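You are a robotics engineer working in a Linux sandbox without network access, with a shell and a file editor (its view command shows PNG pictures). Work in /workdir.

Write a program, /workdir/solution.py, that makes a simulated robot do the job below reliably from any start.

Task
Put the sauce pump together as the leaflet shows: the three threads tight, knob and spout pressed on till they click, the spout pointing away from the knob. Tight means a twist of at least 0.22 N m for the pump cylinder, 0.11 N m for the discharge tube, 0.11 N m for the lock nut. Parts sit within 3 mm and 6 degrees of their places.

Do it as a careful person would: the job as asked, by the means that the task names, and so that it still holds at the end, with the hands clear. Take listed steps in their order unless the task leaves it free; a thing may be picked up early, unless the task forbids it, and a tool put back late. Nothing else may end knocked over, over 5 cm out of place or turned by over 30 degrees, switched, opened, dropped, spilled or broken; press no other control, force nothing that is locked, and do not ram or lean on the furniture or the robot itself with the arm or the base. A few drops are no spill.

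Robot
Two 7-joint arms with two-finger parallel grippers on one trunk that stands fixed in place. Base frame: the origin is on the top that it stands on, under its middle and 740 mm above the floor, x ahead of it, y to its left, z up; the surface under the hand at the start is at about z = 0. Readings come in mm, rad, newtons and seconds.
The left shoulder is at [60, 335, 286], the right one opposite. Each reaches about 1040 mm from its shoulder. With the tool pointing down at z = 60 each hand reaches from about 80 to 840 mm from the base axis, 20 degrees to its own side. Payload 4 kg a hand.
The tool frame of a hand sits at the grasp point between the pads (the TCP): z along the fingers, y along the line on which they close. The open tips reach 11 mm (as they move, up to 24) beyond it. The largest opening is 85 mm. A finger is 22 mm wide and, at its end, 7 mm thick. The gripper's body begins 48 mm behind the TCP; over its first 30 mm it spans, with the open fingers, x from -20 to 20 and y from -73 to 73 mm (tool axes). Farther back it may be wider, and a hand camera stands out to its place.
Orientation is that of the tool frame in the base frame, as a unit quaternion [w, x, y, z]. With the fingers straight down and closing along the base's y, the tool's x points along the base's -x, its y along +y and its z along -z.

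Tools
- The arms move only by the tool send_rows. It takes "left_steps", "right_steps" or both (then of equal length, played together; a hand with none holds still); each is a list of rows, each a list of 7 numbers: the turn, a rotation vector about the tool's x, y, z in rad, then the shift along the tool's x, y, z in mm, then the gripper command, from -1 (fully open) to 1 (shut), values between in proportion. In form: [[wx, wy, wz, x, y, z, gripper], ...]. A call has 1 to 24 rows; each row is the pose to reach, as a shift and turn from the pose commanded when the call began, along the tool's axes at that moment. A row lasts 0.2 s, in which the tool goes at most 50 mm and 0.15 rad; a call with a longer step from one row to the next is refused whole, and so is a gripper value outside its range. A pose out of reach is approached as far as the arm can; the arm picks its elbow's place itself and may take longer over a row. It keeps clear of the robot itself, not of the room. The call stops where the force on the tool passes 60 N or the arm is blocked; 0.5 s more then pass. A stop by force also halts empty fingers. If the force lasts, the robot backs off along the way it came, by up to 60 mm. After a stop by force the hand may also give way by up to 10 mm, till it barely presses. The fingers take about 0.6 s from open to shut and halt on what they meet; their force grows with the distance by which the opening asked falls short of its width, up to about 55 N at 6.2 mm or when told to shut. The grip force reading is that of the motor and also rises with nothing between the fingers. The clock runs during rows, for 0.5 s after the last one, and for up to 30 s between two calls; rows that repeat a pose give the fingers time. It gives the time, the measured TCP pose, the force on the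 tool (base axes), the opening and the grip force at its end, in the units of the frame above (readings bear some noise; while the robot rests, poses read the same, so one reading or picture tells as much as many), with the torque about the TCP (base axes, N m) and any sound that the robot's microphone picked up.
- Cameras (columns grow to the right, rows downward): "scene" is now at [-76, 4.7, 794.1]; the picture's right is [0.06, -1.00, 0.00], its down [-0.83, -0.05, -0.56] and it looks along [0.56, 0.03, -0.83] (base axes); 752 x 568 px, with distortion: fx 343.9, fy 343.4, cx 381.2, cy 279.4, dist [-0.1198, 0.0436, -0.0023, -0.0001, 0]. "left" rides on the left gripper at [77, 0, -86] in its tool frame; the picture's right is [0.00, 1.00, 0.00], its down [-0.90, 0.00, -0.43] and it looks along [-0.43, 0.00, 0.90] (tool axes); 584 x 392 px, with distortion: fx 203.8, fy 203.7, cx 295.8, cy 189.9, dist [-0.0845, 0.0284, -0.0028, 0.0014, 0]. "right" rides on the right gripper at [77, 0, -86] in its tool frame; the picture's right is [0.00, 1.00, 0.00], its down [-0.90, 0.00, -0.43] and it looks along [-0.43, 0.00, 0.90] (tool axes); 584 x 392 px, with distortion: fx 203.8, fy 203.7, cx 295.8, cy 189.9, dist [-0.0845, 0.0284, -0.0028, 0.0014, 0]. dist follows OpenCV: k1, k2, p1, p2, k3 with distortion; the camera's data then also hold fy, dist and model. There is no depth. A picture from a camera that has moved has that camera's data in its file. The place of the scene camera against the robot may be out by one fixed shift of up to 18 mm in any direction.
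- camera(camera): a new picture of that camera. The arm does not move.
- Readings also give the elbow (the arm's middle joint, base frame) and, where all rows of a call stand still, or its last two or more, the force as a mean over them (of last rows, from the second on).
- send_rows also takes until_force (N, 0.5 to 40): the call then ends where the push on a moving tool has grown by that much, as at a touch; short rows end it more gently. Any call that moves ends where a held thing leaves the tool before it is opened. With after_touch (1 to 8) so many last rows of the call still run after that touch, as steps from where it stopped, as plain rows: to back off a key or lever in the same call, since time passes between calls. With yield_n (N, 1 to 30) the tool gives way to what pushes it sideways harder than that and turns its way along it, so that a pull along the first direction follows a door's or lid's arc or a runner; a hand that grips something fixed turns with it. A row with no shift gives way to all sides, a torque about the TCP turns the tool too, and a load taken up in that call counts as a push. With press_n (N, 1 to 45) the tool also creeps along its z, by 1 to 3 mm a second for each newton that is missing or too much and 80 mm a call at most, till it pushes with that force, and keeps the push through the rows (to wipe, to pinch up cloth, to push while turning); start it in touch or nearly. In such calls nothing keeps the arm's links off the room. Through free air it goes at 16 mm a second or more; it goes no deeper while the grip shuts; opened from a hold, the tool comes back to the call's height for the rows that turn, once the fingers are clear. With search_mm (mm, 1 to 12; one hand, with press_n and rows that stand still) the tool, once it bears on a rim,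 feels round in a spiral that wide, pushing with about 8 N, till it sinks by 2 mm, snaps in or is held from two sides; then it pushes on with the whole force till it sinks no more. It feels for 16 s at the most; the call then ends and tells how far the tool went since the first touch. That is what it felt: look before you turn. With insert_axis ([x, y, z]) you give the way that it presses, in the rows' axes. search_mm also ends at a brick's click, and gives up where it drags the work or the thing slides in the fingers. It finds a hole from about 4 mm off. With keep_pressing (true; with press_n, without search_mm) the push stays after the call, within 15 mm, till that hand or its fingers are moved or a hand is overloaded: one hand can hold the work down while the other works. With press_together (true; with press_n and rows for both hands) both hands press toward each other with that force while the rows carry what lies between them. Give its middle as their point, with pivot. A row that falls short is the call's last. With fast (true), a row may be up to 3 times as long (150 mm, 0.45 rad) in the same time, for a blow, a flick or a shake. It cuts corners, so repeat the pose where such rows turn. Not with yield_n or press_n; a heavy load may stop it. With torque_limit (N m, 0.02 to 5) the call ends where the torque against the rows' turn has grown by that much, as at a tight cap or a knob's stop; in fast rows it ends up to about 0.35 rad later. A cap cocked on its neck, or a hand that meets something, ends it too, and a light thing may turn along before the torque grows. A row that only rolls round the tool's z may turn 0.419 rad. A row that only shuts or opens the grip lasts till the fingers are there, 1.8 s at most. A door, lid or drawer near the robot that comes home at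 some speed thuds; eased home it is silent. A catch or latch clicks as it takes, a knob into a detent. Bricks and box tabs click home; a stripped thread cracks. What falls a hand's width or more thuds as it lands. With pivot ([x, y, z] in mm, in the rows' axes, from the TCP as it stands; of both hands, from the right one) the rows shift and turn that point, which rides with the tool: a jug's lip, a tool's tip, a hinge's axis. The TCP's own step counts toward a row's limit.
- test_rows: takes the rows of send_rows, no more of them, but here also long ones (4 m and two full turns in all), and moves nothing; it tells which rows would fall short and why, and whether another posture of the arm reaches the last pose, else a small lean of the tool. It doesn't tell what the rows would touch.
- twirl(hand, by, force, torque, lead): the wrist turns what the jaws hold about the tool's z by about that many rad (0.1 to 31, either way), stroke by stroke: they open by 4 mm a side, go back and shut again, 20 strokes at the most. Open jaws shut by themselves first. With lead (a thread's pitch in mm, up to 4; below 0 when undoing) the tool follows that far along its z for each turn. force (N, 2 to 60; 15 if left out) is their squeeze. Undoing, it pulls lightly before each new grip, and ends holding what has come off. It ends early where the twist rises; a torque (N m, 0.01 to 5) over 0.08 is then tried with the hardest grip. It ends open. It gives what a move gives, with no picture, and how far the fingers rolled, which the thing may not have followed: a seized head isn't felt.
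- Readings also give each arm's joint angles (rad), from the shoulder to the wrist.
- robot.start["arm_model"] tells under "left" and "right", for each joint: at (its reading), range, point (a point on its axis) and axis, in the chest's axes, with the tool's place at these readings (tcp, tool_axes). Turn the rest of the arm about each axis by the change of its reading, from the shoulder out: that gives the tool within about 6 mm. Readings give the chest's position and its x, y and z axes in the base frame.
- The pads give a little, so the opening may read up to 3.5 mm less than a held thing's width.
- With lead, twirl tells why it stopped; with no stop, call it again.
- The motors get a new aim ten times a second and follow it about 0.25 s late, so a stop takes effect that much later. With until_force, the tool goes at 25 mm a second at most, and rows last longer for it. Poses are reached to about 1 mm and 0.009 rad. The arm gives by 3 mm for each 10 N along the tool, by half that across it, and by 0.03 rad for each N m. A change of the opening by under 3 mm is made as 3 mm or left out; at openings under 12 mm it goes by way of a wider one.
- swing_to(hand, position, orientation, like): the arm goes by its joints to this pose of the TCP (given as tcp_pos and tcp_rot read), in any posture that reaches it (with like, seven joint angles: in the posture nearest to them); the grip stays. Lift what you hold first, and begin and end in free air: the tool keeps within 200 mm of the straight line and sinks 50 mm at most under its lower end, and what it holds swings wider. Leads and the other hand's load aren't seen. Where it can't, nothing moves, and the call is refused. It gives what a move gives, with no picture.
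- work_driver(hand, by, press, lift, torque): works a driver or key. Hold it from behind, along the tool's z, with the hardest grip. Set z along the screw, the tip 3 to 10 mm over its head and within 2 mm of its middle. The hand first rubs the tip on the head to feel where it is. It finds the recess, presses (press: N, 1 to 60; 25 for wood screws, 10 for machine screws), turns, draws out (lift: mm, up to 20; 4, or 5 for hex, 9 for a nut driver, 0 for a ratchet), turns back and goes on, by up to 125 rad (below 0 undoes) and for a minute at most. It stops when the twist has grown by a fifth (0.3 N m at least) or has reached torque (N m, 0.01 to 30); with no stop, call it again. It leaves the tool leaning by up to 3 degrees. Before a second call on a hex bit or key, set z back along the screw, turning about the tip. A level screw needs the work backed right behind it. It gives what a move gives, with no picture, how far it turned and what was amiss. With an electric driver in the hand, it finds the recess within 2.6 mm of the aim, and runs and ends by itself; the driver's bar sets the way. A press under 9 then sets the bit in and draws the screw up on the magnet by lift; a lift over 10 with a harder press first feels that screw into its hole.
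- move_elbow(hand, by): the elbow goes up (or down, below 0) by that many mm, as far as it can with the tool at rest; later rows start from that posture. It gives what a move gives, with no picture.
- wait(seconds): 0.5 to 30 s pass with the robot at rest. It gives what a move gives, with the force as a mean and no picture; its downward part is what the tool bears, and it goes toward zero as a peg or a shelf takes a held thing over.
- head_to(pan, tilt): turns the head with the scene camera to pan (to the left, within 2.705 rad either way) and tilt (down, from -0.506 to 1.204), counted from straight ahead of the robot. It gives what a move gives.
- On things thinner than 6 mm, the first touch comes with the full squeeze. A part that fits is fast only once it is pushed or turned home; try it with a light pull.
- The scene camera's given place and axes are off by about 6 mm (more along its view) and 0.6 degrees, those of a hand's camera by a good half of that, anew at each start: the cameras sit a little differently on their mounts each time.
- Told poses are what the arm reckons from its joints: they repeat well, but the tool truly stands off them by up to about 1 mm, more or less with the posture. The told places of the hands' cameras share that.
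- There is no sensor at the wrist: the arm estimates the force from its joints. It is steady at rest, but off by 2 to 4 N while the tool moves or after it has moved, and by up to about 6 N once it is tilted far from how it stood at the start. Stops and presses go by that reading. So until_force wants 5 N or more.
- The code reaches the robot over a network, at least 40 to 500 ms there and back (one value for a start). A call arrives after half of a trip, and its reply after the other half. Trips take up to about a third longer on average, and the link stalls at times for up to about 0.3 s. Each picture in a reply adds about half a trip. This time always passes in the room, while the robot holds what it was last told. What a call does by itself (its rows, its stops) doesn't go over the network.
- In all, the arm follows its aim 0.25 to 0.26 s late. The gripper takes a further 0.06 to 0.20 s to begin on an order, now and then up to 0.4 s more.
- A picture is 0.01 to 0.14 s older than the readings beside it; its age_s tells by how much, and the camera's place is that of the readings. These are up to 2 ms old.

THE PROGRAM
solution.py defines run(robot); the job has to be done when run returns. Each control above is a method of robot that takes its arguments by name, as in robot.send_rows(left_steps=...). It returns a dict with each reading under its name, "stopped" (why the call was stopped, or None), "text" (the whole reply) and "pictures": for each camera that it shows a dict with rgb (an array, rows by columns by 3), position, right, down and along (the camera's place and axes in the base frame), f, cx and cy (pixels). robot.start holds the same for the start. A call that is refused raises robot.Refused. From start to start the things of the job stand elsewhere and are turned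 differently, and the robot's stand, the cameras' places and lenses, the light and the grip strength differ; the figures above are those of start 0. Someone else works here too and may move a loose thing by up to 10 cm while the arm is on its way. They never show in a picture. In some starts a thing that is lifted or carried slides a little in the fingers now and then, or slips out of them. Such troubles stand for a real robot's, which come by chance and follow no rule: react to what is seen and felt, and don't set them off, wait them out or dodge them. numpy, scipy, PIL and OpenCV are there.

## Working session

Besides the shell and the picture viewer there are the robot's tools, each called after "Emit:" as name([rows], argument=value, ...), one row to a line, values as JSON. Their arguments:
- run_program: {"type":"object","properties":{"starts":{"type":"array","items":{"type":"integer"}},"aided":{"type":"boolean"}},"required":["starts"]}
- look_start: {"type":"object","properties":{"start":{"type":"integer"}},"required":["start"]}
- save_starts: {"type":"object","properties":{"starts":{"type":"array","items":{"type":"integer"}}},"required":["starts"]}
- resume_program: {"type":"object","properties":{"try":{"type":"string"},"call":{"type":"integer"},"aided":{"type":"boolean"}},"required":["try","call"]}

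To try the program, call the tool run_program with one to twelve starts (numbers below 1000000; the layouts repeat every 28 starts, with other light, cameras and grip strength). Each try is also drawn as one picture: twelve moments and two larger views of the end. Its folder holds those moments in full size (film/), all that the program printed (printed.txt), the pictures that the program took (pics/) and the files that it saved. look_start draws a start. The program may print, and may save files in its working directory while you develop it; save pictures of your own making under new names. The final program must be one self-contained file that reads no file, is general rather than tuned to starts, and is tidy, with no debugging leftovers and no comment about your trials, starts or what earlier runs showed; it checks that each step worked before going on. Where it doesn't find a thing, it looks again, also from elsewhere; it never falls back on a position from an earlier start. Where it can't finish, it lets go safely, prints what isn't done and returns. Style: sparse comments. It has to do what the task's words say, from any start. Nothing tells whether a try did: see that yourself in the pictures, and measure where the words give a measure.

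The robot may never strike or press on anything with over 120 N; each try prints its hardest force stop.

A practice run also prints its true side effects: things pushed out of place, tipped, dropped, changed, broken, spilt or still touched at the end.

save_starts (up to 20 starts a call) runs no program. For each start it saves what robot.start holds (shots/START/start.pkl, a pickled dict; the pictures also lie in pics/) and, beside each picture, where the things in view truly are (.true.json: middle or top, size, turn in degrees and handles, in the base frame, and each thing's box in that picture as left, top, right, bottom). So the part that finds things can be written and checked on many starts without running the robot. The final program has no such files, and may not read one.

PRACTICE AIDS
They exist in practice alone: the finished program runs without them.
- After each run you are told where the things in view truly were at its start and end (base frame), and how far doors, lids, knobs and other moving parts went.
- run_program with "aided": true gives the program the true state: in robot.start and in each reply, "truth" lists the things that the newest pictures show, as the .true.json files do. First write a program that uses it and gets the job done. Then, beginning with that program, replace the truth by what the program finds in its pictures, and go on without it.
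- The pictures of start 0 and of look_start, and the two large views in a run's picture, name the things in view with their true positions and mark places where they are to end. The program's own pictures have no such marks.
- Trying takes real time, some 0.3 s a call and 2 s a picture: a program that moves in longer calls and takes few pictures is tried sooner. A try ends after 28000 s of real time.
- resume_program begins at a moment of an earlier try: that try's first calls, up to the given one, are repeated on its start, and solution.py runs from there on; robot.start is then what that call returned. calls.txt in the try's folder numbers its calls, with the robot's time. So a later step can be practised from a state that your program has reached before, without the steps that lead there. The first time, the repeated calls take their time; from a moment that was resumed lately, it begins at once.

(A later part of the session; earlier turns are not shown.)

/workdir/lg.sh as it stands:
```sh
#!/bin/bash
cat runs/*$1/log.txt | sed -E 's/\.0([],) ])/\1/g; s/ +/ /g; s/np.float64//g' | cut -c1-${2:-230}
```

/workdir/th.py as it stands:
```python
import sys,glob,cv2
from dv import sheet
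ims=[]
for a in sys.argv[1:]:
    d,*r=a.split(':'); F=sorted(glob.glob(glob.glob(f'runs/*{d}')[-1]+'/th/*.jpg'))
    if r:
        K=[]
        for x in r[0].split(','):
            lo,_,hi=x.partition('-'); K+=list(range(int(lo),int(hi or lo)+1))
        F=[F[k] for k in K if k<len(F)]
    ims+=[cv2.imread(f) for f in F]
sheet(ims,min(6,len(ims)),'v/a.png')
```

View /workdir/v/a.png

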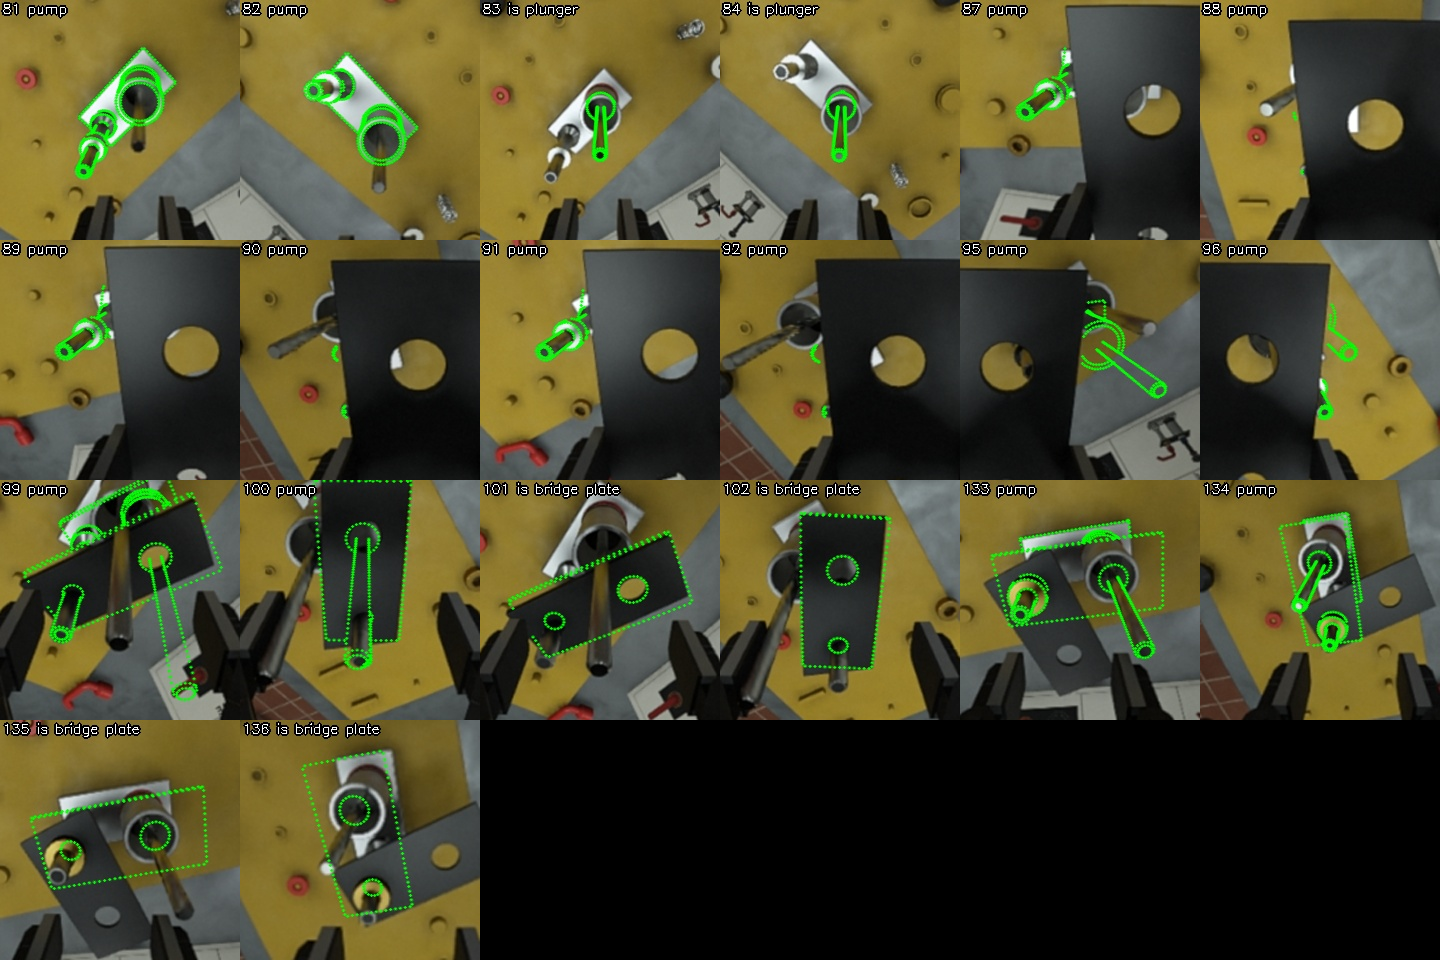

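```bash
cd /workdir && for s in 125 124 127; do echo == $s; ./lg.sh 059_start$s 170 | sed -n '/checkpoint blue ball/,/checkpoint seal/p' | grep -v "no room\|Trace\|File\|\^\^" | head -48; done
```

```text
== 125
[236s c107] === checkpoint blue ball
[236s c107] plan seal 0.6s left final w 45 pitch 0 tool tilt 1 -> 0 from [-130.1 -105.4 22.5] t 0.8
[244s c112] examine seal 0.2s True [-129.6 -104.9 22.5] t 0 like 1.14 th [20, 21]
[253s c119] held seal 0.45 d [-0.33 0.22 0.02] [-0.2 1.4 0. ] end [-0.76 0.23 15.75] th 22
[253s c119] taken seal width 43.2/45 now 43.7 grip 1.1
[262s c123] pump 0.2s sup 0.49 moved 0.4 [ 0.5 -0.2] 0.2 [23, 24]
[262s c123] held seal 0.12 d [ 0.18 -1.14 -0. ] [ 0. -0.6 0. ] end [-0.6 -0.91 15.75] th 25
[262s c123] ! insert the seal does not sit in the fingers as it should
[262s c123] PRINT seal: the seal does not sit in the fingers as it should
[262s c123] ! carry_out the seal could not be mounted
 if P[name].seat is None: s.carry_out(name,*step)
 try: r=f(s,*a,**k)
 raise Trouble(f"the {name} could not be mounted")
<run_path>.Trouble: the seal could not be mounted

[262s c123] PRINT n g
 try: r=f(s,*a,**k)
 raise Trouble(f"the {name} could not be mounted")
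<run_path>.Trouble: the seal could not be mounted

== 124
[319s c138] === checkpoint blue ball
[319s c138] plan seal 0.5s right final w 45 pitch 0 tool tilt 0 -> 0 from [-130. -105.1 22.4] t 0.4
[327s c143] examine seal 0.2s True [-130.7 -105.6 22.5] t 0 like 1.20 th [26, 27]
[337s c150] held seal 0.52 d [-0.09 -0.04 1.73] [-0.2 0.3 0. ] end [ 0.11 -0.03 16.07] th 28
[337s c150] taken seal width 43.2/45 now 43.2 grip 0.9
[345s c154] pump 0.2s sup 0.51 moved 0.6 [-0.5 -0.9] -0.5 [29, 30]
[345s c154] held seal 0.29 d [-0.04 -0.04 4.65] [-0.1 -0.5 0. ] end [ 0.05 -0.06 20.72] th 31
[345s c154] mouth off (tool) [ 0.48 0.04 -0. ] [32]
[356s c161] probe seal sunk 0.5/3 end [-23.8 0.1 37.5] F [-1. 0. -2.] 
[364s c168] probe seal sunk -0.1/3 end [-24.4 -0.8 38.1] F [ 0. -1. -1.] 
[372s c175] probe seal sunk 1.1/3 end [-23. 0.5 36.9] F [ 0. -0. -1.] 
[380s c182] probe seal sunk -0.7/3 end [-23.8 -1. 38.7] F [ 2. 1. -1.] 
[388s c189] probe seal sunk 2.0/3 end [-23.8 1.1 36. ] F [-0. 1. 2.] 
[398s c195] pump 0.2s sup 0.52 moved 0.2 [-0.7 -1. ] -0.2 [33, 34]
[398s c195] inspect seal like 0.37 d [-0. 0.2 -0.8] rot [-0.1 0.2 -0. ] [35, 36] False
[407s c202] search 1.2s 3 views; missing ['seal']
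[477s c231] search 4.3s 10 views; missing []
[477s c231] PRINT seal: the seal is not on the pump
[515s c242] search 1.2s 3 views; missing []
[515s c242] plan seal 0.8s left to [192. -30. 16.] t0 w 45 pitch 15 tool tilt 28 -> 15 from [-21.4 30.1 27.3] t 39.7
[551s c252] examine seal 0.3s True [-19.6 30.6 27.6] t 37.7 like 1.05 th [37, 38]
[564s c261] held seal 0.13 d [ 0.02 -0.56 -0.01] [ 0. -0.1 -0. ] end [-0.67 -0.58 23.55] th 39
[567s c263] plan seal 0.9s left to [-120. -42. 16.] t0 w 45 pitch 15 tool tilt 26 -> 15 from [-19.6 30.6 27.6] t 37.7
[574s c268] examine seal 0.3s True [-19.6 29.8 27.4] t 37.3 like 1.06 th [40, 41]
[584s c275] held seal 0.18 d [-0.07 -0.89 0.01] [ 0. -0.2 -0. ] end [-1.12 -0.87 22.4 ] th 42
[588s c277] plan seal 1.0s left to [-120. -42. 16.] t0 w 45 pitch 15 tool tilt 25 -> 15 from [-19.6 29.8 27.4] t 37.3
[594s c282] examine seal 0.3s True [-20.2 30.7 27.9] t 36.9 like 1.03 th [43, 44]
[604s c289] held seal 0.14 d [-0.15 -0.52 0.02] [ 0. -0.3 -0. ] end [-0.39 -0.5 22.88] th 45
[608s c291] plan seal 0.9s left to [-120. -42. 16.] t0 w 45 pitch 15 tool tilt 25 -> 15 from [-20.2 30.7 27.9] t 36.9
[614s c296] examine seal 0.3s True [-20.1 30.9 27.9] t 37.3 like 1.08 th [46, 47]
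[625s c303] held seal 0.15 d [-0.3 -0.55 0.06] [ 0. -0.3 0. ] end [-1.44 -0.57 21.84] th 48
[628s c305] plan seal 1.0s left to [-120. -42. 16.] t0 w 45 pitch 15 tool tilt 25 -> 15 from [-20.1 30.9 27.9] t 37.3
[635s c310] GONE [array([-104., 31., 33.]), array([-168., 64., 20.])] ['cylinder', 'guide bush']
[635s c310] search 2.9s 2 views; missing ['guide bush']
[635s c310] examine seal 3.3s False [-19.5 30.8 27.5] t 36 like 1.06 th [49, 50]
[635s c310] plan seal 0.8s left to [-132. -18. 16.] t0 w 45 pitch 15 tool tilt 24 -> 15 from [-19.5 30.8 27.5] t 36.0
[645s c315] examine seal 0.3s True [-19.5 31.2 27.6] t 36.7 like 1.04 th [51, 52]
[655s c322] held seal 0.13 d [-0.23 -1.02 0.04] [ 0. -0.2 -0. ] end [-0.81 -1.01 22.86] th 53
[658s c324] plan seal 0.9s left to [-132. -18. 16.] t0 w 45 pitch 15 tool tilt 25 -> 15 from [-19.5 31.2 27.6] t 36.7
[665s c329] examine seal 0.3s True [-18.2 31.9 26.8] t 35.3 like 1.07 th [54, 55]
[674s c335] held seal 0.14 d [-0.05 0.19 -0.01] [-0. -0.3 -0. ] end [-0.42 0.19 23.11] th 56
[678s c337] plan seal 0.6s left to [-132. -18. 16.] t0 w 45 pitch 15 tool tilt 23 -> 15 from [-18.2 31.9 26.8] t 35.3
[684s c342] examine seal 0.3s True [-18.7 30.2 27.1] t 36.8 like 1.06 th [57, 58]
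[693s c348] held seal 0.16 d [1.73 0.88 5.54] [-0. -0.8 0. ] end [ 1.38 0.86 28.3 ] th 59
[696s c350] PRINT seal: the seal could not be brought into the hand
[735s c363] search 1.8s 3 views; missing []
[735s c363] plan seal 0.9s left to [-132. -18. 16.] t0 w 45 pitch 15 tool tilt 26 -> 15 from [-20.2 30.1 27.3] t 38.4
[769s c372] examine seal 0.3s True [-20.3 31.2 27.9] t 38.6 like 0.94 th [60, 61]
== 127
[293s c113] === checkpoint blue ball
[293s c113] plan seal 0.7s right final w 45 pitch 0 tool tilt 0 -> 0 from [-129.9 -105.1 22.6] t 0.4
[303s c118] examine seal 0.3s True [-129.9 -104.5 22.5] t 0 like 1.02 th [20, 21]
[314s c125] held seal 0.50 d [-0.08 -0.17 6.13] [ 0.1 0.4 -0. ] end [ 0.15 -0.17 20.71] th 22
[314s c125] taken seal width 43.2/45 now 43.2 grip 0.7
[322s c129] pump 1.0s sup 0.45 moved 0.8 [-0.6 -0.7] 0.3 [23, 24]
[322s c129] held seal 0.10 d [ 0.11 -0.17 0. ] [0. 0.1 0. ] end [ 0.26 -0.34 20.71] th 25
[322s c129] ! insert the seal does not sit in the fingers as it should
[322s c129] PRINT seal: the seal does not sit in the fingers as it should
[327s c131] held seal 0.06 d [-0.06 -0.04 -0.01] [ 0. -0.4 -0. ] end [ 0.18 -0.38 20.7 ] th 26
[349s c143] search 1.0s 3 views; missing ['seal']
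[418s c171] search 4.0s 10 views; missing []
[418s c171] ! next_move no hand can take the seal
[418s c171] PRINT seal: no hand can take the seal
[455s c182] search 1.2s 3 views; missing []
[455s c182] plan seal 0.3s right final w 45 pitch 0 tool tilt 1 -> 0 from [-101.7 -62.5 14.5] t 0.7
[465s c187] examine seal 0.2s True [-101.8 -62.5 14.5] t 0 like 1.02 th [27, 28]
[476s c194] held seal 0.08 d [-0.32 -0.07 -0.02] [-0. 0. -0.] end [ 6.1 -0.02 22.56] th 29
[479s c196] plan seal 0.4s right final w 45 pitch 0 tool tilt 0 -> 0 from [-101.8 -62.5 14.5] t 0.0
[486s c201] examine seal 0.3s True [-102.6 -62.5 14.5] t 0 like 0.95 th [30, 31]
[496s c208] held seal 0.11 d [ 0.17 -0.42 0. ] [ 0. -0.4 0. ] end [-0.04 -0.44 23.19] th 32
[500s c210] plan seal 0.4s right final w 45 pitch 0 tool tilt 0 -> 0 from [-102.6 -62.5 14.5] t 0.0
[510s c215] examine seal 0.2s True [-102.8 -61.8 14.5] t 0 like 0.98 th [33, 34]
[521s c223] held seal 0.15 d [-0.2 -1.3 8.8] [ 0.1 -1.5 0. ] end [-0.42 -1.29 32.39] th 35
[525s c225] plan seal 0.4s right final w 45 pitch 0 tool tilt 0 -> 0 from [-102.8 -61.8 14.5] t 0.0
[534s c230] examine seal 0.3s True [-102.9 -61.6 14.5] t 0 like 0.95 th [36, 37]
[545s c237] held seal 0.11 d [-0.03 -0.53 -0.01] [ 0.1 -0.6 0. ] end [-0.21 -0.56 22.37] th 38
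[549s c239] plan seal 0.4s right final w 45 pitch 0 tool tilt 0 -> 0 from [-102.9 -61.6 14.5] t 0.0
[558s c244] examine seal 0.3s True [-103.5 -60.1 14.5] t 0 like 0.96 th [39, 40]
[566s c249] held seal 0.51 d [-0.24 -0.32 -0.01] [ 0. -0.3 -0. ] end [ 0.04 -0.33 23.18] th 41
[566s c249] taken seal width 44.5/45 now 44.5 grip 0.4
[575s c253] pump 0.9s sup 0.46 moved 0.7 [-0.6 0. ] 0.5 [42, 43]
[575s c253] held seal 0.49 d [-0.23 0.18 0.03] [-0. 0.5 -0. ] end [-0.17 -0.16 23.21] th 44
[575s c253] mouth off (tool) [-0.02 -0.29 -0. ] [45]
[586s c260] probe seal sunk 4.6/3 end [-23.2 -0.5 33.4] F [-0. -1. 0.] 
[597s c266] pump 0.9s sup 0.46 moved 0.8 [-0.2 -0.7] 0.1 [46, 47]
[597s c266] inspect seal like 1.08 d [-0.5 0.5 -1.7] rot [ 0.3 -0.2 0. ] [48, 49] True
[597s c266] 
[597s c266] === checkpoint seal
```

```bash
cd /workdir && cat src/g_parts.py
```

```text
BOARD_TOP, BODY_TOP = 12.0, 26.0
BOARD_MIDDLE, BOARD_HALF = np.array([0.0, -45.0]), np.array([290.0, 140.0])
BIG_PORT, SMALL_PORT = -24.0, 38.0
SPINS = np.arange(16) * np.pi / 8
PEGS = [(250, -50, 3, 21), (125, -50, 5.2, 21), (210, 30, 5.2, 27), (150, 35, 9.2, 23), (-200, -120, 3, 21),
        (-195, -50, 4.6, 25), (0, -105, 6.5, 15), (-60, -105, 7.5, 15), (-240, 35, 20, 22), (-130, -105, 16, 25),
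        (60, -105, 4, 25), (-258.3, -120, 4, 25), (-258.3, -55, 4, 25), (165, -135, 18, 20), (245, -135, 18, 20)]


def ring(bore, radius, height):
    return lathe((bore, 0), (radius, 0), (radius, height), (bore, height))


BOARD = block((*BOARD_MIDDLE, BOARD_TOP / 2), (*BOARD_HALF, BOARD_TOP / 2), 12)
BODY = (block((0, 0, 18.8), (56.1, 27.1, 6.8))
        + lathe((15.3, BODY_TOP), (15.3, 38), (9.5, 38)).moved(pose((BIG_PORT, 0, 0)))
        + lathe((10.3, BODY_TOP), (10.3, 38), (8, 38)).moved(pose((SMALL_PORT, 0, 0))))
LEAFLET = (block((0, 0, 148.5), (210, 1.5, 148.5), 15).moved(pose((0, -95, 1), rot(-0.47 * EX)))
           + block((0, 0, 1), (210, 96, 1), 15))


def grasp(centre, width, depth, pitch=0.0, side=1, azimuth=0.0):
    """The tool in a part's frame: leaning by pitch from the part's top, the tips `depth` past the centre."""
    z = -np.cos(pitch) * UP - np.sin(pitch) * heading(azimuth)
    y = side * heading(azimuth + np.pi / 2)
    return pose(centre + z * (depth - finger_reach(width)), np.column_stack([np.cross(y, z), y, z]))


class Part:
    """A part of the pump. Its frame stands on the middle of its lower end, as it is mounted.

    grips: height, radius and tip depths of each place that the fingers can take; the first one serves to mount it.
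    tilts: the angles of its axis at which it can rest. leans: those of the hand when it is mounted.
    usual: how well it matches a picture of itself. marked: which of its solids bear the colour.
    """

    def __init__(self, name, shape, colour, grips, tilts=(0,), leans=(0,), home=None, squeeze=7.0, layer="tones",
                 usual=0.6, marked=slice(None)):
        self.name, self.shape, self.colour, self.grips = name, shape, colour, grips
        self.tilts, self.leans, self.home = np.radians(tilts), np.radians(leans), home and pose(home)
        self.squeeze, self.layer, self.usual, self.marked = squeeze, layer, usual, marked
        self.round, self.spins, self.T, self.seat = bool(grips), SPINS, None, None
        self.plain, self.sided = self.round and len(shape.solids) == 1 and not home, False
        self.skin = skin(shape.solids)
        self.middle = (self.skin.min(axis=0) + self.skin.max(axis=0)) / 2
        self.size = np.linalg.norm(self.skin - self.middle, axis=1).max()
        self.height = self.skin[:, 2].max()

    @cached_property
    def core(self):
        """Points just under its coloured surface."""
        sizes = [(s.T, s.half + s.margin) for s in self.shape.solids[self.marked]]
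        return thinned(skin([Solid(T, np.maximum(half - 3, 0.45 * half)) for T, half in sizes]), 24)

    @property
    def centre(self):
        return apply(self.T, self.middle)

    def solids(self, T=None):
        return [s.moved(self.T if T is None else T) for s in self.shape.solids]

    def grasps(self, mounting):
        """Each way to hold it: the tool's pose in its frame, the width held and a cost."""
        pitches = self.leans if mounting else np.radians(np.arange(0, 181, 15))
        return [(grasp(z * UP, 2 * radius, depth, pitch, side) @ pose(aside * EX), 2 * radius,
                 0.5 * k + 0.4 * j + 2.5 * (depth < 1.5) + 2.0 * pitch * mounting + 0.25 * abs(aside))
                for k, (z, radius, depths) in enumerate(self.grips[:1] if mounting else self.grips)
                for j, depth in enumerate(depths) for pitch in pitches for side in (1, -1)
                for aside in ((0, 6, -6) if self.size < 25 and (pitch or not mounting or len(self.tilts) == 1) else (0,))]

    def rests(self):
        return [rot(EY * tilt) for tilt in self.tilts]

    def layings(self):
        """Ways to put it down, the best first: rests and headings. A squat part rights itself from a lean."""
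        if not self.round:
            return [(self.rests()[:2], SPINS[::2])]
        lean = 0.6 * np.arctan2(self.skin[self.skin[:, 2] < 1, 0].max(), self.middle[2])
        lying = [rest for rest in self.rests() if abs(rest[2, 2]) < 0.4]
        return ([(self.rests()[:1], [0.0])] + [([rot(EY * min(lean, 0.7))], SPINS[::2])] * int(lean > 0.45)
                + [([rest], SPINS[::2]) for rest in lying[:1]])

    def end_over_end(self, T):
        return T @ pose(UP * self.height, rot(EX * np.pi))

    def same_poses(self, T):
        """The pose, and the opposite one if nothing is known to tell the ends apart."""
        return [T, self.end_over_end(T)] if self.plain and not self.sided and abs(T[2, 2]) < 0.9 else [T]


class Ball(Part):
    def __init__(self, name, radius, colour):
        super().__init__(name, ball(radius), colour, [(radius, radius, (4.0, 2.0))], leans=(0, 20, 40), squeeze=3.0)
        self.shape.solids = [Solid(pose(UP * radius), (0, 0), radius)]
        self.middle, self.size, self.height, self.plain = UP * radius, radius, 2 * radius, False
        self.skin = self.middle + radius * np.vstack([np.eye(3), -np.eye(3)])


class Seal(Part):
    """A soft ring: it buckles in any but the lightest grip, and holds best by its flats. The squeezes are tried in turn."""

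    def __init__(self):
        super().__init__("seal", ring(16.8, 22.5, 5), "red", [(2.5, 22.5, (9, 1.3))], home=(-130, -105, 20), squeeze=3.0)
        self.home, self.spins = self.home @ roll(np.radians(15)), np.radians(np.arange(0, 360, 30))
        self.on_peg, self.off_peg = deque((1.6, 1.9, 1.3, 2.2, 1.0)), deque(np.arange(0.1, 2.3, 0.35))


class Plate(Part):
    ASKEW = (0.0, 0.13, -0.13, 0.26, -0.26, 0.4, -0.4)

    def __init__(self):
        shape = block((0, 0, 2.5), (60, 28, 2.5))
        for u, radius in ((BIG_PORT, 10.3), (SMALL_PORT, 7.1)):
            shape += hole((u, 0, 5), radius)
        super().__init__("bridge plate", shape, "black", [], home=(205, -135, 21), squeeze=12.0)

    def grasps(self, mounting):
        """To be mounted it is held square. Where it leans on something, it can be taken askew and laid flat."""
        if mounting:
            return [(grasp(np.array([u, 0, 2.5]), 56, depth, pitch, side), 56.0, 0.1 * abs(u - 20) + 0.2 * (7 - depth) + 2 * abs(pitch))
                    for u in (20, 30) for depth in (7, 1.3) for pitch in (0, 0.3, -0.3) for side in (1, -1)]
        widths = 56 * np.cos(self.ASKEW) + 5 * np.sin(np.abs(self.ASKEW))
        return [(pose((u, 0, 2.5), rot(-askew * EX)) @ grasp(np.zeros(3), width, depth + 28 * np.sin(abs(askew)), pitch, side),
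                 width, 0.02 * abs(u) + 1.3 - depth + 6 * abs(askew) + 2 * abs(pitch))
                for askew, width in zip(self.ASKEW, widths) for u in (0, 20, -20, 40, -40) for depth in (1.3, 0.4)
                for pitch in (0, 0.2, -0.2) for side in (1, -1)]

    def layings(self):
        return [([rot(askew * EX) for askew in self.ASKEW], SPINS[::4])]


class Spout(Part):
    def __init__(self):
        shape = lathe((6.4, 0), (10.8, 0), (10.8, 15.3), (10.8, 20.2), (6.3, 24.3)) + pipe(
            [(0, 0, 24.3), (0, 0, 34.5), (2.3, 0, 39.8), (7.5, 0, 42), (45, 0, 42.6), (51.6, 0, 39.7), (62, 0, 24.8)], 5.9)
        super().__init__("spout", shape, "red", [])

    def grasps(self, mounting):
        ways = [(grasp(10 * UP, 21.6, depth, pitch, side, azimuth) @ pose(aside * EX), 21.6,
                 1.5 * abs(pitch - 0.8) + 0.1 * (9 - depth) + 0.15 * abs(aside))
                for depth in (9, 6, 4) for pitch in np.radians((30, 40, 50, 60, 70, 80, 90))
                for azimuth in (np.pi / 2, -np.pi / 2) for side in (1, -1) for aside in (0, 5, -5)]
        if mounting:
            return ways
        return ways + [(pose((x, 0, 42.3), rot(EY * np.pi / 2)) @ grasp(np.zeros(3), 11.8, depth, pitch, side, azimuth + lean),
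                        11.8, 0.5 + 0.03 * abs(x - 26) + 0.2 * (6 - depth) + abs(lean))
                       for x in (26, 18, 36) for depth in (6, 3, 1) for pitch in np.radians((65, 78, 90, 102, 115))
                       for side in (1, -1) for azimuth in (np.pi / 2, -np.pi / 2) for lean in (0, 0.25, -0.25)]

    def rests(self):
        return [rot(EX * np.radians(tilt)) for tilt in (102, -102, 80, -80)]


def thinned(items, count):
    return items[np.random.default_rng(0).permutation(len(items))[:count]]


def skin(solids):
    """Points spread over the outside of the solids."""
    points = []
    for s in solids:
        spans = [np.linspace(-h, h, 2 + int(h / 6)) for h in s.half]
        if len(spans) == 2:
            angles = np.linspace(0, 2 * np.pi, 4 * (2 + int(s.half[0] / 10)), endpoint=False)
            local = [s.half[0] * heading(a) + z * UP for a in angles for z in spans[1]]
        else:
            local = lattice(*spans, 0)[:, :3]
        points.append(apply(s.T, local))
    return np.vstack(points)


def kit():
    """The parts in the leaflet's order."""
    cylinder = lathe((16.5, 0), (19.6, 0), (19.6, 2.4), (20.7, 2.4), (20.7, 15.4), (20.3, 15.4), (20.3, 84.6), (16.5, 84.6))
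    tube = lathe((11.3, 0), (14.6, 0), (14.6, 17.5), (7.5, 24), (7.5, 74.5), (11.7, 74.5), (11.7, 90.5), (5.7, 90.5),
                 (5.7, 135), (3.7, 135))
    plunger = lathe((0, 0), (16.1, 0), (16.1, 14.5), (3.9, 14.5), (3.9, 167.3), (3.0, 168.5), (0, 168.5))
    bush = lathe((4.2, 0), (9.2, 0), (9.2, 5.2), (14, 5.2), (14, 15), (4.2, 15))
    knob = lathe((4.5, 0), (10.5, 0), (10.5, 12), (18.9, 15.2), (18.9, 24.3), (13.1, 31.2), (0, 31.2))
    collars = [Part(f"{which} collar", ring(4.4, 11.3, 10), "blue", [(5, 11.3, (4, 2))], (0, 90), (0, 15, 30),
                    home=(-258.3, v, 17), squeeze=4.0) for which, v in (("first", -55), ("second", -120))]
    return [
        Part("body", BODY, "steel", [], usual=0.5, marked=slice(1)),
        Ball("white ball", 8.0, "white"),
        Ball("blue ball", 6.5, "blue"),
        Seal(),
        Part("cylinder", cylinder, "steel", [(68, 20.3, (10, 14)), (50, 20.3, (12, 8))], (0, 90, 180), squeeze=12.0),
        Part("discharge tube", tube, "steel", [(82.5, 11.7, (7.5, 5)), (60, 7.5, (8, 5)), (112, 5.7, (7, 4))], (0, 92.3, 84),
             squeeze=12.0, usual=0.42),
        Part("plunger", plunger, "white", [(150, 3.9, (10,)), (60, 3.9, (7, 4)), (90, 3.9, (6, 3)), (30, 3.9, (7, 4)),
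                                           (7.2, 16.1, (6, 3))], (0, 94.5), usual=0.4, marked=slice(1)),
        Plate(),
        Part("lock nut", ring(6.9, 13.6, 12), "brass", [(6, 13.6, (3.5, 2))], (0, 45, 90), squeeze=12.0),
        Part("guide bush", bush, "white", [(10.1, 14, (4, 2, 1))], (0, 45, 90, 135, 180), (25, 32), squeeze=4.0),
        *collars,
        Part("spring", ring(7, 9, 50), "wire", [(36, 9, (7, 4)), (25, 9, (7, 4)), (14, 9, (7, 4))], (0, 90), squeeze=3.0,
             layer="grain", usual=0.38),
        Part("washer", ring(4.6, 11.9, 5), "red", [(2.5, 11.9, (5, 1.3))], leans=(0, 15, 30), home=(60, -105, 21), squeeze=4.0),
        Part("knob", knob, "black", [(20, 18.9, (6, 4, 9)), (6, 10.5, (4,))], (0, 55, 70, 90, 180), usual=0.65),
        Spout()]
```

```bash
cd /workdir && python3 th.py 059_start125:20-25 059_start124:28,31,35-39 059_start127:22,25,26,29,35,41,44; ./lg.sh 059_start124 170 | sed -n '/checkpoint blue ball/,/checkpoint seal/p' | tail -32;
```

```text
[1168s c583] search 4.8s 10 views; missing ['seal']
[1236s c609] search 5.1s 9 views; missing ['seal']
[1236s c609] ! examine the seal is not to be found
[1236s c609] ! take the seal is not to be found
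[1236s c609] PRINT seal: the seal is not to be found
[1315s c638] search 5.4s 10 views; missing ['seal']
[1386s c663] search 4.9s 9 views; missing ['seal']
[1386s c663] PRINT seal: the seal is not to be found
[1467s c693] search 4.8s 10 views; missing []
[1467s c693] plan seal 0.7s left to [-132. -18. 16.] t0 w 45 pitch 30 tool tilt 21 -> 30 from [-24.8 28.6 28.3] t 42.5
[1481s c698] examine seal 0.2s True [-23.6 28.7 28.4] t 41.2 like 0.98 th [94, 95]
[1492s c704] held seal 0.17 d [0.72 0.08 5.89] [-0. 0.8 -0. ] end [-6.05 0.07 28.46] th 96
[1495s c706] plan seal 0.9s left to [-132. -18. 16.] t0 w 45 pitch 30 tool tilt 20 -> 30 from [-23.6 28.7 28.4] t 41.2
[1503s c711] examine seal 0.2s True [-22.6 29.3 28. ] t 39.2 like 0.92 th [97, 98]
[1512s c717] held seal 0.72 d [0.02 0.08 0.3 ] [-0. 2. -0.] end [-7.05 0.11 23.17] th 99
[1512s c717] taken seal width 44.0/45 now 44 grip 0.8
[1515s c719] held seal 0.67 d [-0.06 0.02 0.05] [-0. 0.8 -0. ] end [-7.08 0.13 23.24] th 100
[1522s c723] plan seal 0.6s right final w 45 pitch 0 tool tilt 0 -> 0 from [-132. -18. 14.5] t 0.0
[1538s c729] examine seal 0.3s True [-132.7 -16.8 14.5] t 0 like 1.15 th [101, 102]
[1548s c736] held seal 0.12 d [-0.04 -0.16 10.82] [-0. -0.1 0. ] end [-0.31 -0.17 33.06] th 103
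[1552s c738] plan seal 0.6s right final w 45 pitch 0 tool tilt 0 -> 0 from [-132.7 -16.8 14.5] t 0.0
[1561s c743] examine seal 0.2s True [-132.8 -16.9 14.5] t 0 like 1.15 th [104, 105]
[1568s c748] held seal 0.54 d [-0.22 -0.14 0.02] [0. 0.4 0. ] end [-0.22 -0.16 22.66] th 106
[1568s c748] taken seal width 44.0/45 now 44.4 grip 0.3
[1578s c752] pump 0.2s sup 0.50 moved 0.6 [-1.2 -1.3] 0 [107, 108]
[1578s c752] held seal 0.54 d [-0.22 0.04 0.05] [-0.1 0.4 0. ] end [-0.42 -0.12 22.71] th 109
[1578s c752] mouth off (tool) [-0.37 0.06 0. ] [110]
[1588s c759] probe seal sunk 4.7/3 end [-24. -0.2 33.3] F [-1. 1. -1.] 
[1598s c765] pump 1.2s sup 0.45 moved 1.1 [-0.8 -0.3] 0.5 [111, 112]
[1598s c765] inspect seal like 1.16 d [-0.5 -0.3 -1.4] rot [ 0.5 -1.2 0. ] [113, 114] True
[1598s c765] 
[1598s c765] === checkpoint seal
```

View /workdir/v/a.png

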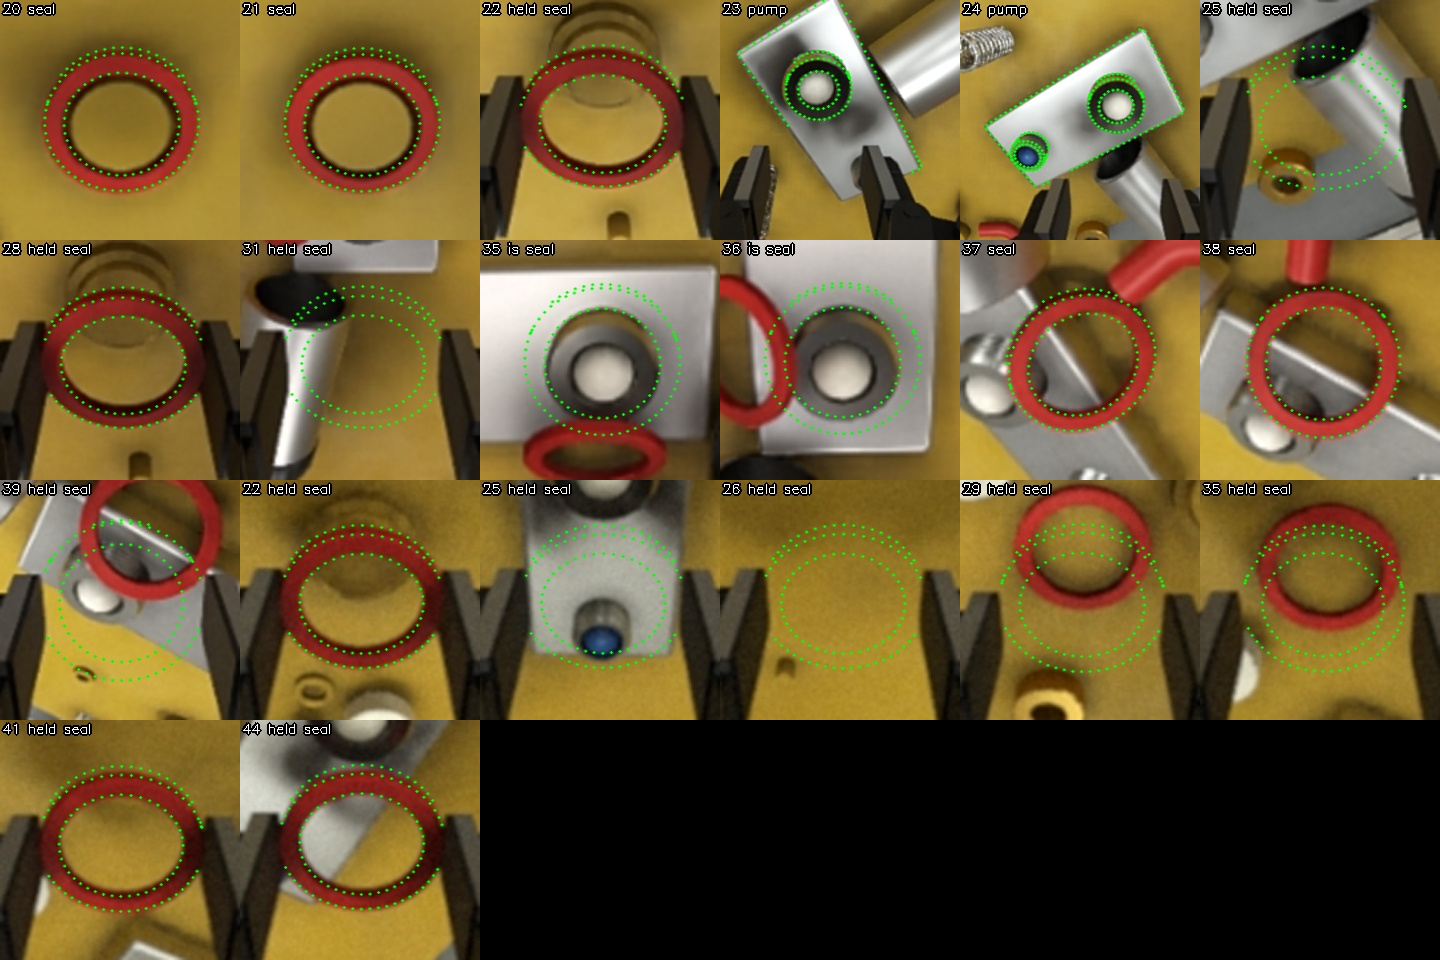

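```bash
cd /workdir; cat exp/x5.py; for d in runs/05[2-9]_*; do echo $(basename $d) $(grep -E "taken seal" $d/log.txt | sed -E 's/.*width ([0-9.]+).* now ([0-9.]+) grip ([0-9.]+)/\1>\2 g\3/' | head -3| tr '\n' ' ') '|' $(grep -E "held seal" $d/log.txt | awk '{print $5}' | head -12 | tr '\n' ' '); done
```

```text
def run(robot):
    s,fresh=begin(robot,Assembler)
    try:
        p=s.parts['seal']; seat=s.body.T@pose((-24,0,31.5))
        (arm,way,p.T,end),final=s.next_move(p,seat); s.make_way(arm); arm.grip(70)
        tool=p.T@way[0]; V=s.study(arm,tool@pose((0,0,-50)),p.centre,[tool]); s.examine(p,V)
        c0=p.centre.copy(); F=lambda: s.state[arm.name+'_gripper_force']
        def seal():
            T=[t for t in s.robot.camera(camera=arm.name)['truth'] if t['name']=='cylinder seal']
            if not T: T=[t for t in s.robot.camera(camera='scene')['truth'] if t['name']=='cylinder seal']
            return T[0]
        def rel(t): return f"{apply(inverse(arm.T),t['centre']).round(1)} t{t['tilt']} w{arm.width} f{F()}"
        def place(c,yaw,b,w=43.5,dy=0):
            tools=np.array([pose(c,rot(UP*np.radians(yaw+30*k)))@grasp(np.zeros(3),w,b)@pose((0,dy,0)) for k in range(12)])
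            return tools[np.argmin([gap(tool,T)[1] for T in tools])]
        def trial(c,t,dyaw,b,ask,lift,adapt=True):
            T1=place(c,t['yaw']+15+dyaw,b); arm.grip(52); arm.aim=arm.T; arm.move(T1,shift=8); arm.settle(T1,.5,2); x=''
            for k in range(8):
                arm.grip(ask); x+=f' {ask:.1f}:{arm.width}/{F()}'
                if F()<1.0 or not adapt: break
                ask+=0.25+0.06*min(F(),8); arm.grip(52)
            arm.move(shifted(arm.aim,lift*UP),shift=9); t=seal(); x+=' | '+rel(t); up=t['centre'][2]>c[2]+2
            if up: arm.command('wait',seconds=8.); t=seal(); x+=' | '+rel(t); up=t['centre'][2]>c[2]+2
            log('T',dyaw,b,'OK  ' if up else 'lost',x)
            return t,up
        t=seal()
        for dyaw in (15,8,4,0,0):
            t,up=trial(c0,t,dyaw,9,43.3,10)
            if dyaw==0 and up: break
            if up: arm.move(shifted(arm.aim,(c0-t['centre']+3*UP)*UP),shift=3)
            arm.grip(52); t=seal()
            if t['centre'][2]>24: log('not home',t); return
        spot=s.free_spots(p)[0][0]; spot=min([x for x,_ in s.free_spots(p)],key=lambda x:norm(x-c0))
        arm.move(shifted(arm.aim,30*UP),shifted(arm.aim,30*UP+(spot-c0)*(1,1,0)),shift=20); t=seal(); log('carried',rel(t))
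        arm.move(shifted(arm.aim,UP*(15-arm.T[2,3]+21.7)),shift=8); arm.grip(56); arm.move(shifted(arm.aim,12*UP))
        def where():
            t=seal(); p.T=pose(np.array(t['centre'])-2.5*UP); v=arm.picture(); p.T=fit(p.shape,pose(np.r_[p.T[:2,3],12]),[v],freedom((1,1,0)))[0]; return t,p.centre,v
        for dyaw,ask,adapt in ((0,43.3,1),(0,43.0,1),(0,42.7,1),(8,43.3,1),(15,43.3,1),(0,42,0),(0,40,0),(0,36,0)):
            t,c,v=where()
            if t['tilt']>4 or t['centre'][2]>16: log('not flat',t); return
            t,up=trial(c,t,dyaw,1.3,ask,8,adapt); thumb(arm.picture(),[],t['centre'],f'{dyaw} {ask}',55)
            if up: arm.move(shifted(arm.aim,-6*UP),shift=3)
            arm.grip(56); arm.move(shifted(arm.aim,8*UP))
        for ask in (6,0):
            t,c,v=where(); thumb(v,[],c,'loose',55)
            T1=place(c,t['yaw']+15,1.3,10,17); arm.grip(20); arm.move(shifted(T1,10*UP)); arm.move(T1,shift=4); arm.settle(T1,.5,2); arm.grip(ask); x=rel(seal())
            arm.move(shifted(arm.aim,15*UP),shift=8); t=seal(); x+=' | '+rel(t); thumb(arm.picture(),[],t['centre'],'wall',55); arm.command('wait',seconds=8.); log('wall',ask,x,'|',rel(seal()))
            arm.move(shifted(arm.aim,-13*UP),shift=8); arm.grip(20); arm.move(shifted(arm.aim,15*UP)); arm.grip(56)
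    except Exception: log(traceback.format_exc()); print(traceback.format_exc()[-400:])
052_start100 43.2>43.2 g0.2 | 0.59
052_start108 43.7>42.8 g0.1 43.7>42.8 g0.2 43.7>43.1 g0.3 | 0.12 0.03 0.11 0.02 0.26 0.02 0.40 0.11 0.08 0.07
052_start84 43.2>43.2 g0.1 43.5>43.2 g0.1 43.5>43.2 g0.1 | 0.12 0.03 0.07 0.06 0.09 0.36
052_start85 43.2>43.2 g0.4 | 0.61
052_start86 43.2>43.2 g0.9 | 0.63
052_start87 43.2>43.7 g0.2 | 0.57
052_start88 43.6>43.6 g0.1 | 0.53
052_start89 43.2>42.8 g0.1 43.6>43.6 g0.6 | 0.12 0.04 0.49
052_start90 43.1>43.1 g0.5 | 0.52
052_start91 43.2>43.2 g0.5 | 0.55
052_start93 43.2>43.2 g0.3 | 0.49
052_start94 43.5>43.5 g1.7 | 0.48
053_start108 |
054_start108 |
055_start108 |
056_start88 |
057_start84 43.2>43.2 g0.0 | 0.49 0.53
057_start87 43.2>43.2 g0.1 | 0.60 0.62
058_start120 43.2>43.2 g0.0 | 0.47 0.49
058_start136 43.3>43.3 g0.6 | 0.60 0.61
059_start123 43.2>43.2 g0.5 | 0.10 0.52 0.51
059_start124 43.2>43.2 g0.9 42.8>42.8 g0.1 44.0>44.0 g0.8 | 0.52 0.29 0.13 0.18 0.14 0.15 0.13 0.14 0.16 0.18 0.18 0.18
059_start125 43.2>43.7 g1.1 | 0.45 0.12
059_start126 43.2>43.2 g0.1 | 0.60 0.58
059_start127 43.2>43.2 g0.7 44.5>44.5 g0.4 | 0.50 0.10 0.06 0.08 0.11 0.15 0.11 0.51 0.49
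059_start128 43.2>43.2 g0.4 | 0.58 0.60
059_start129 43.1>43.1 g0.4 | 0.52 0.52
059_start130 43.2>43.2 g0.1 | 0.49 0.49
059_start131 43.2>43.2 g0.6 | 0.51 0.52
059_start132 43.7>43.7 g0.8 | 0.08 0.42 0.49
059_start133 43.2>43.2 g0.2 | 0.51 0.52
059_start134 43.2>43.2 g0.1 | 0.63 0.62
```

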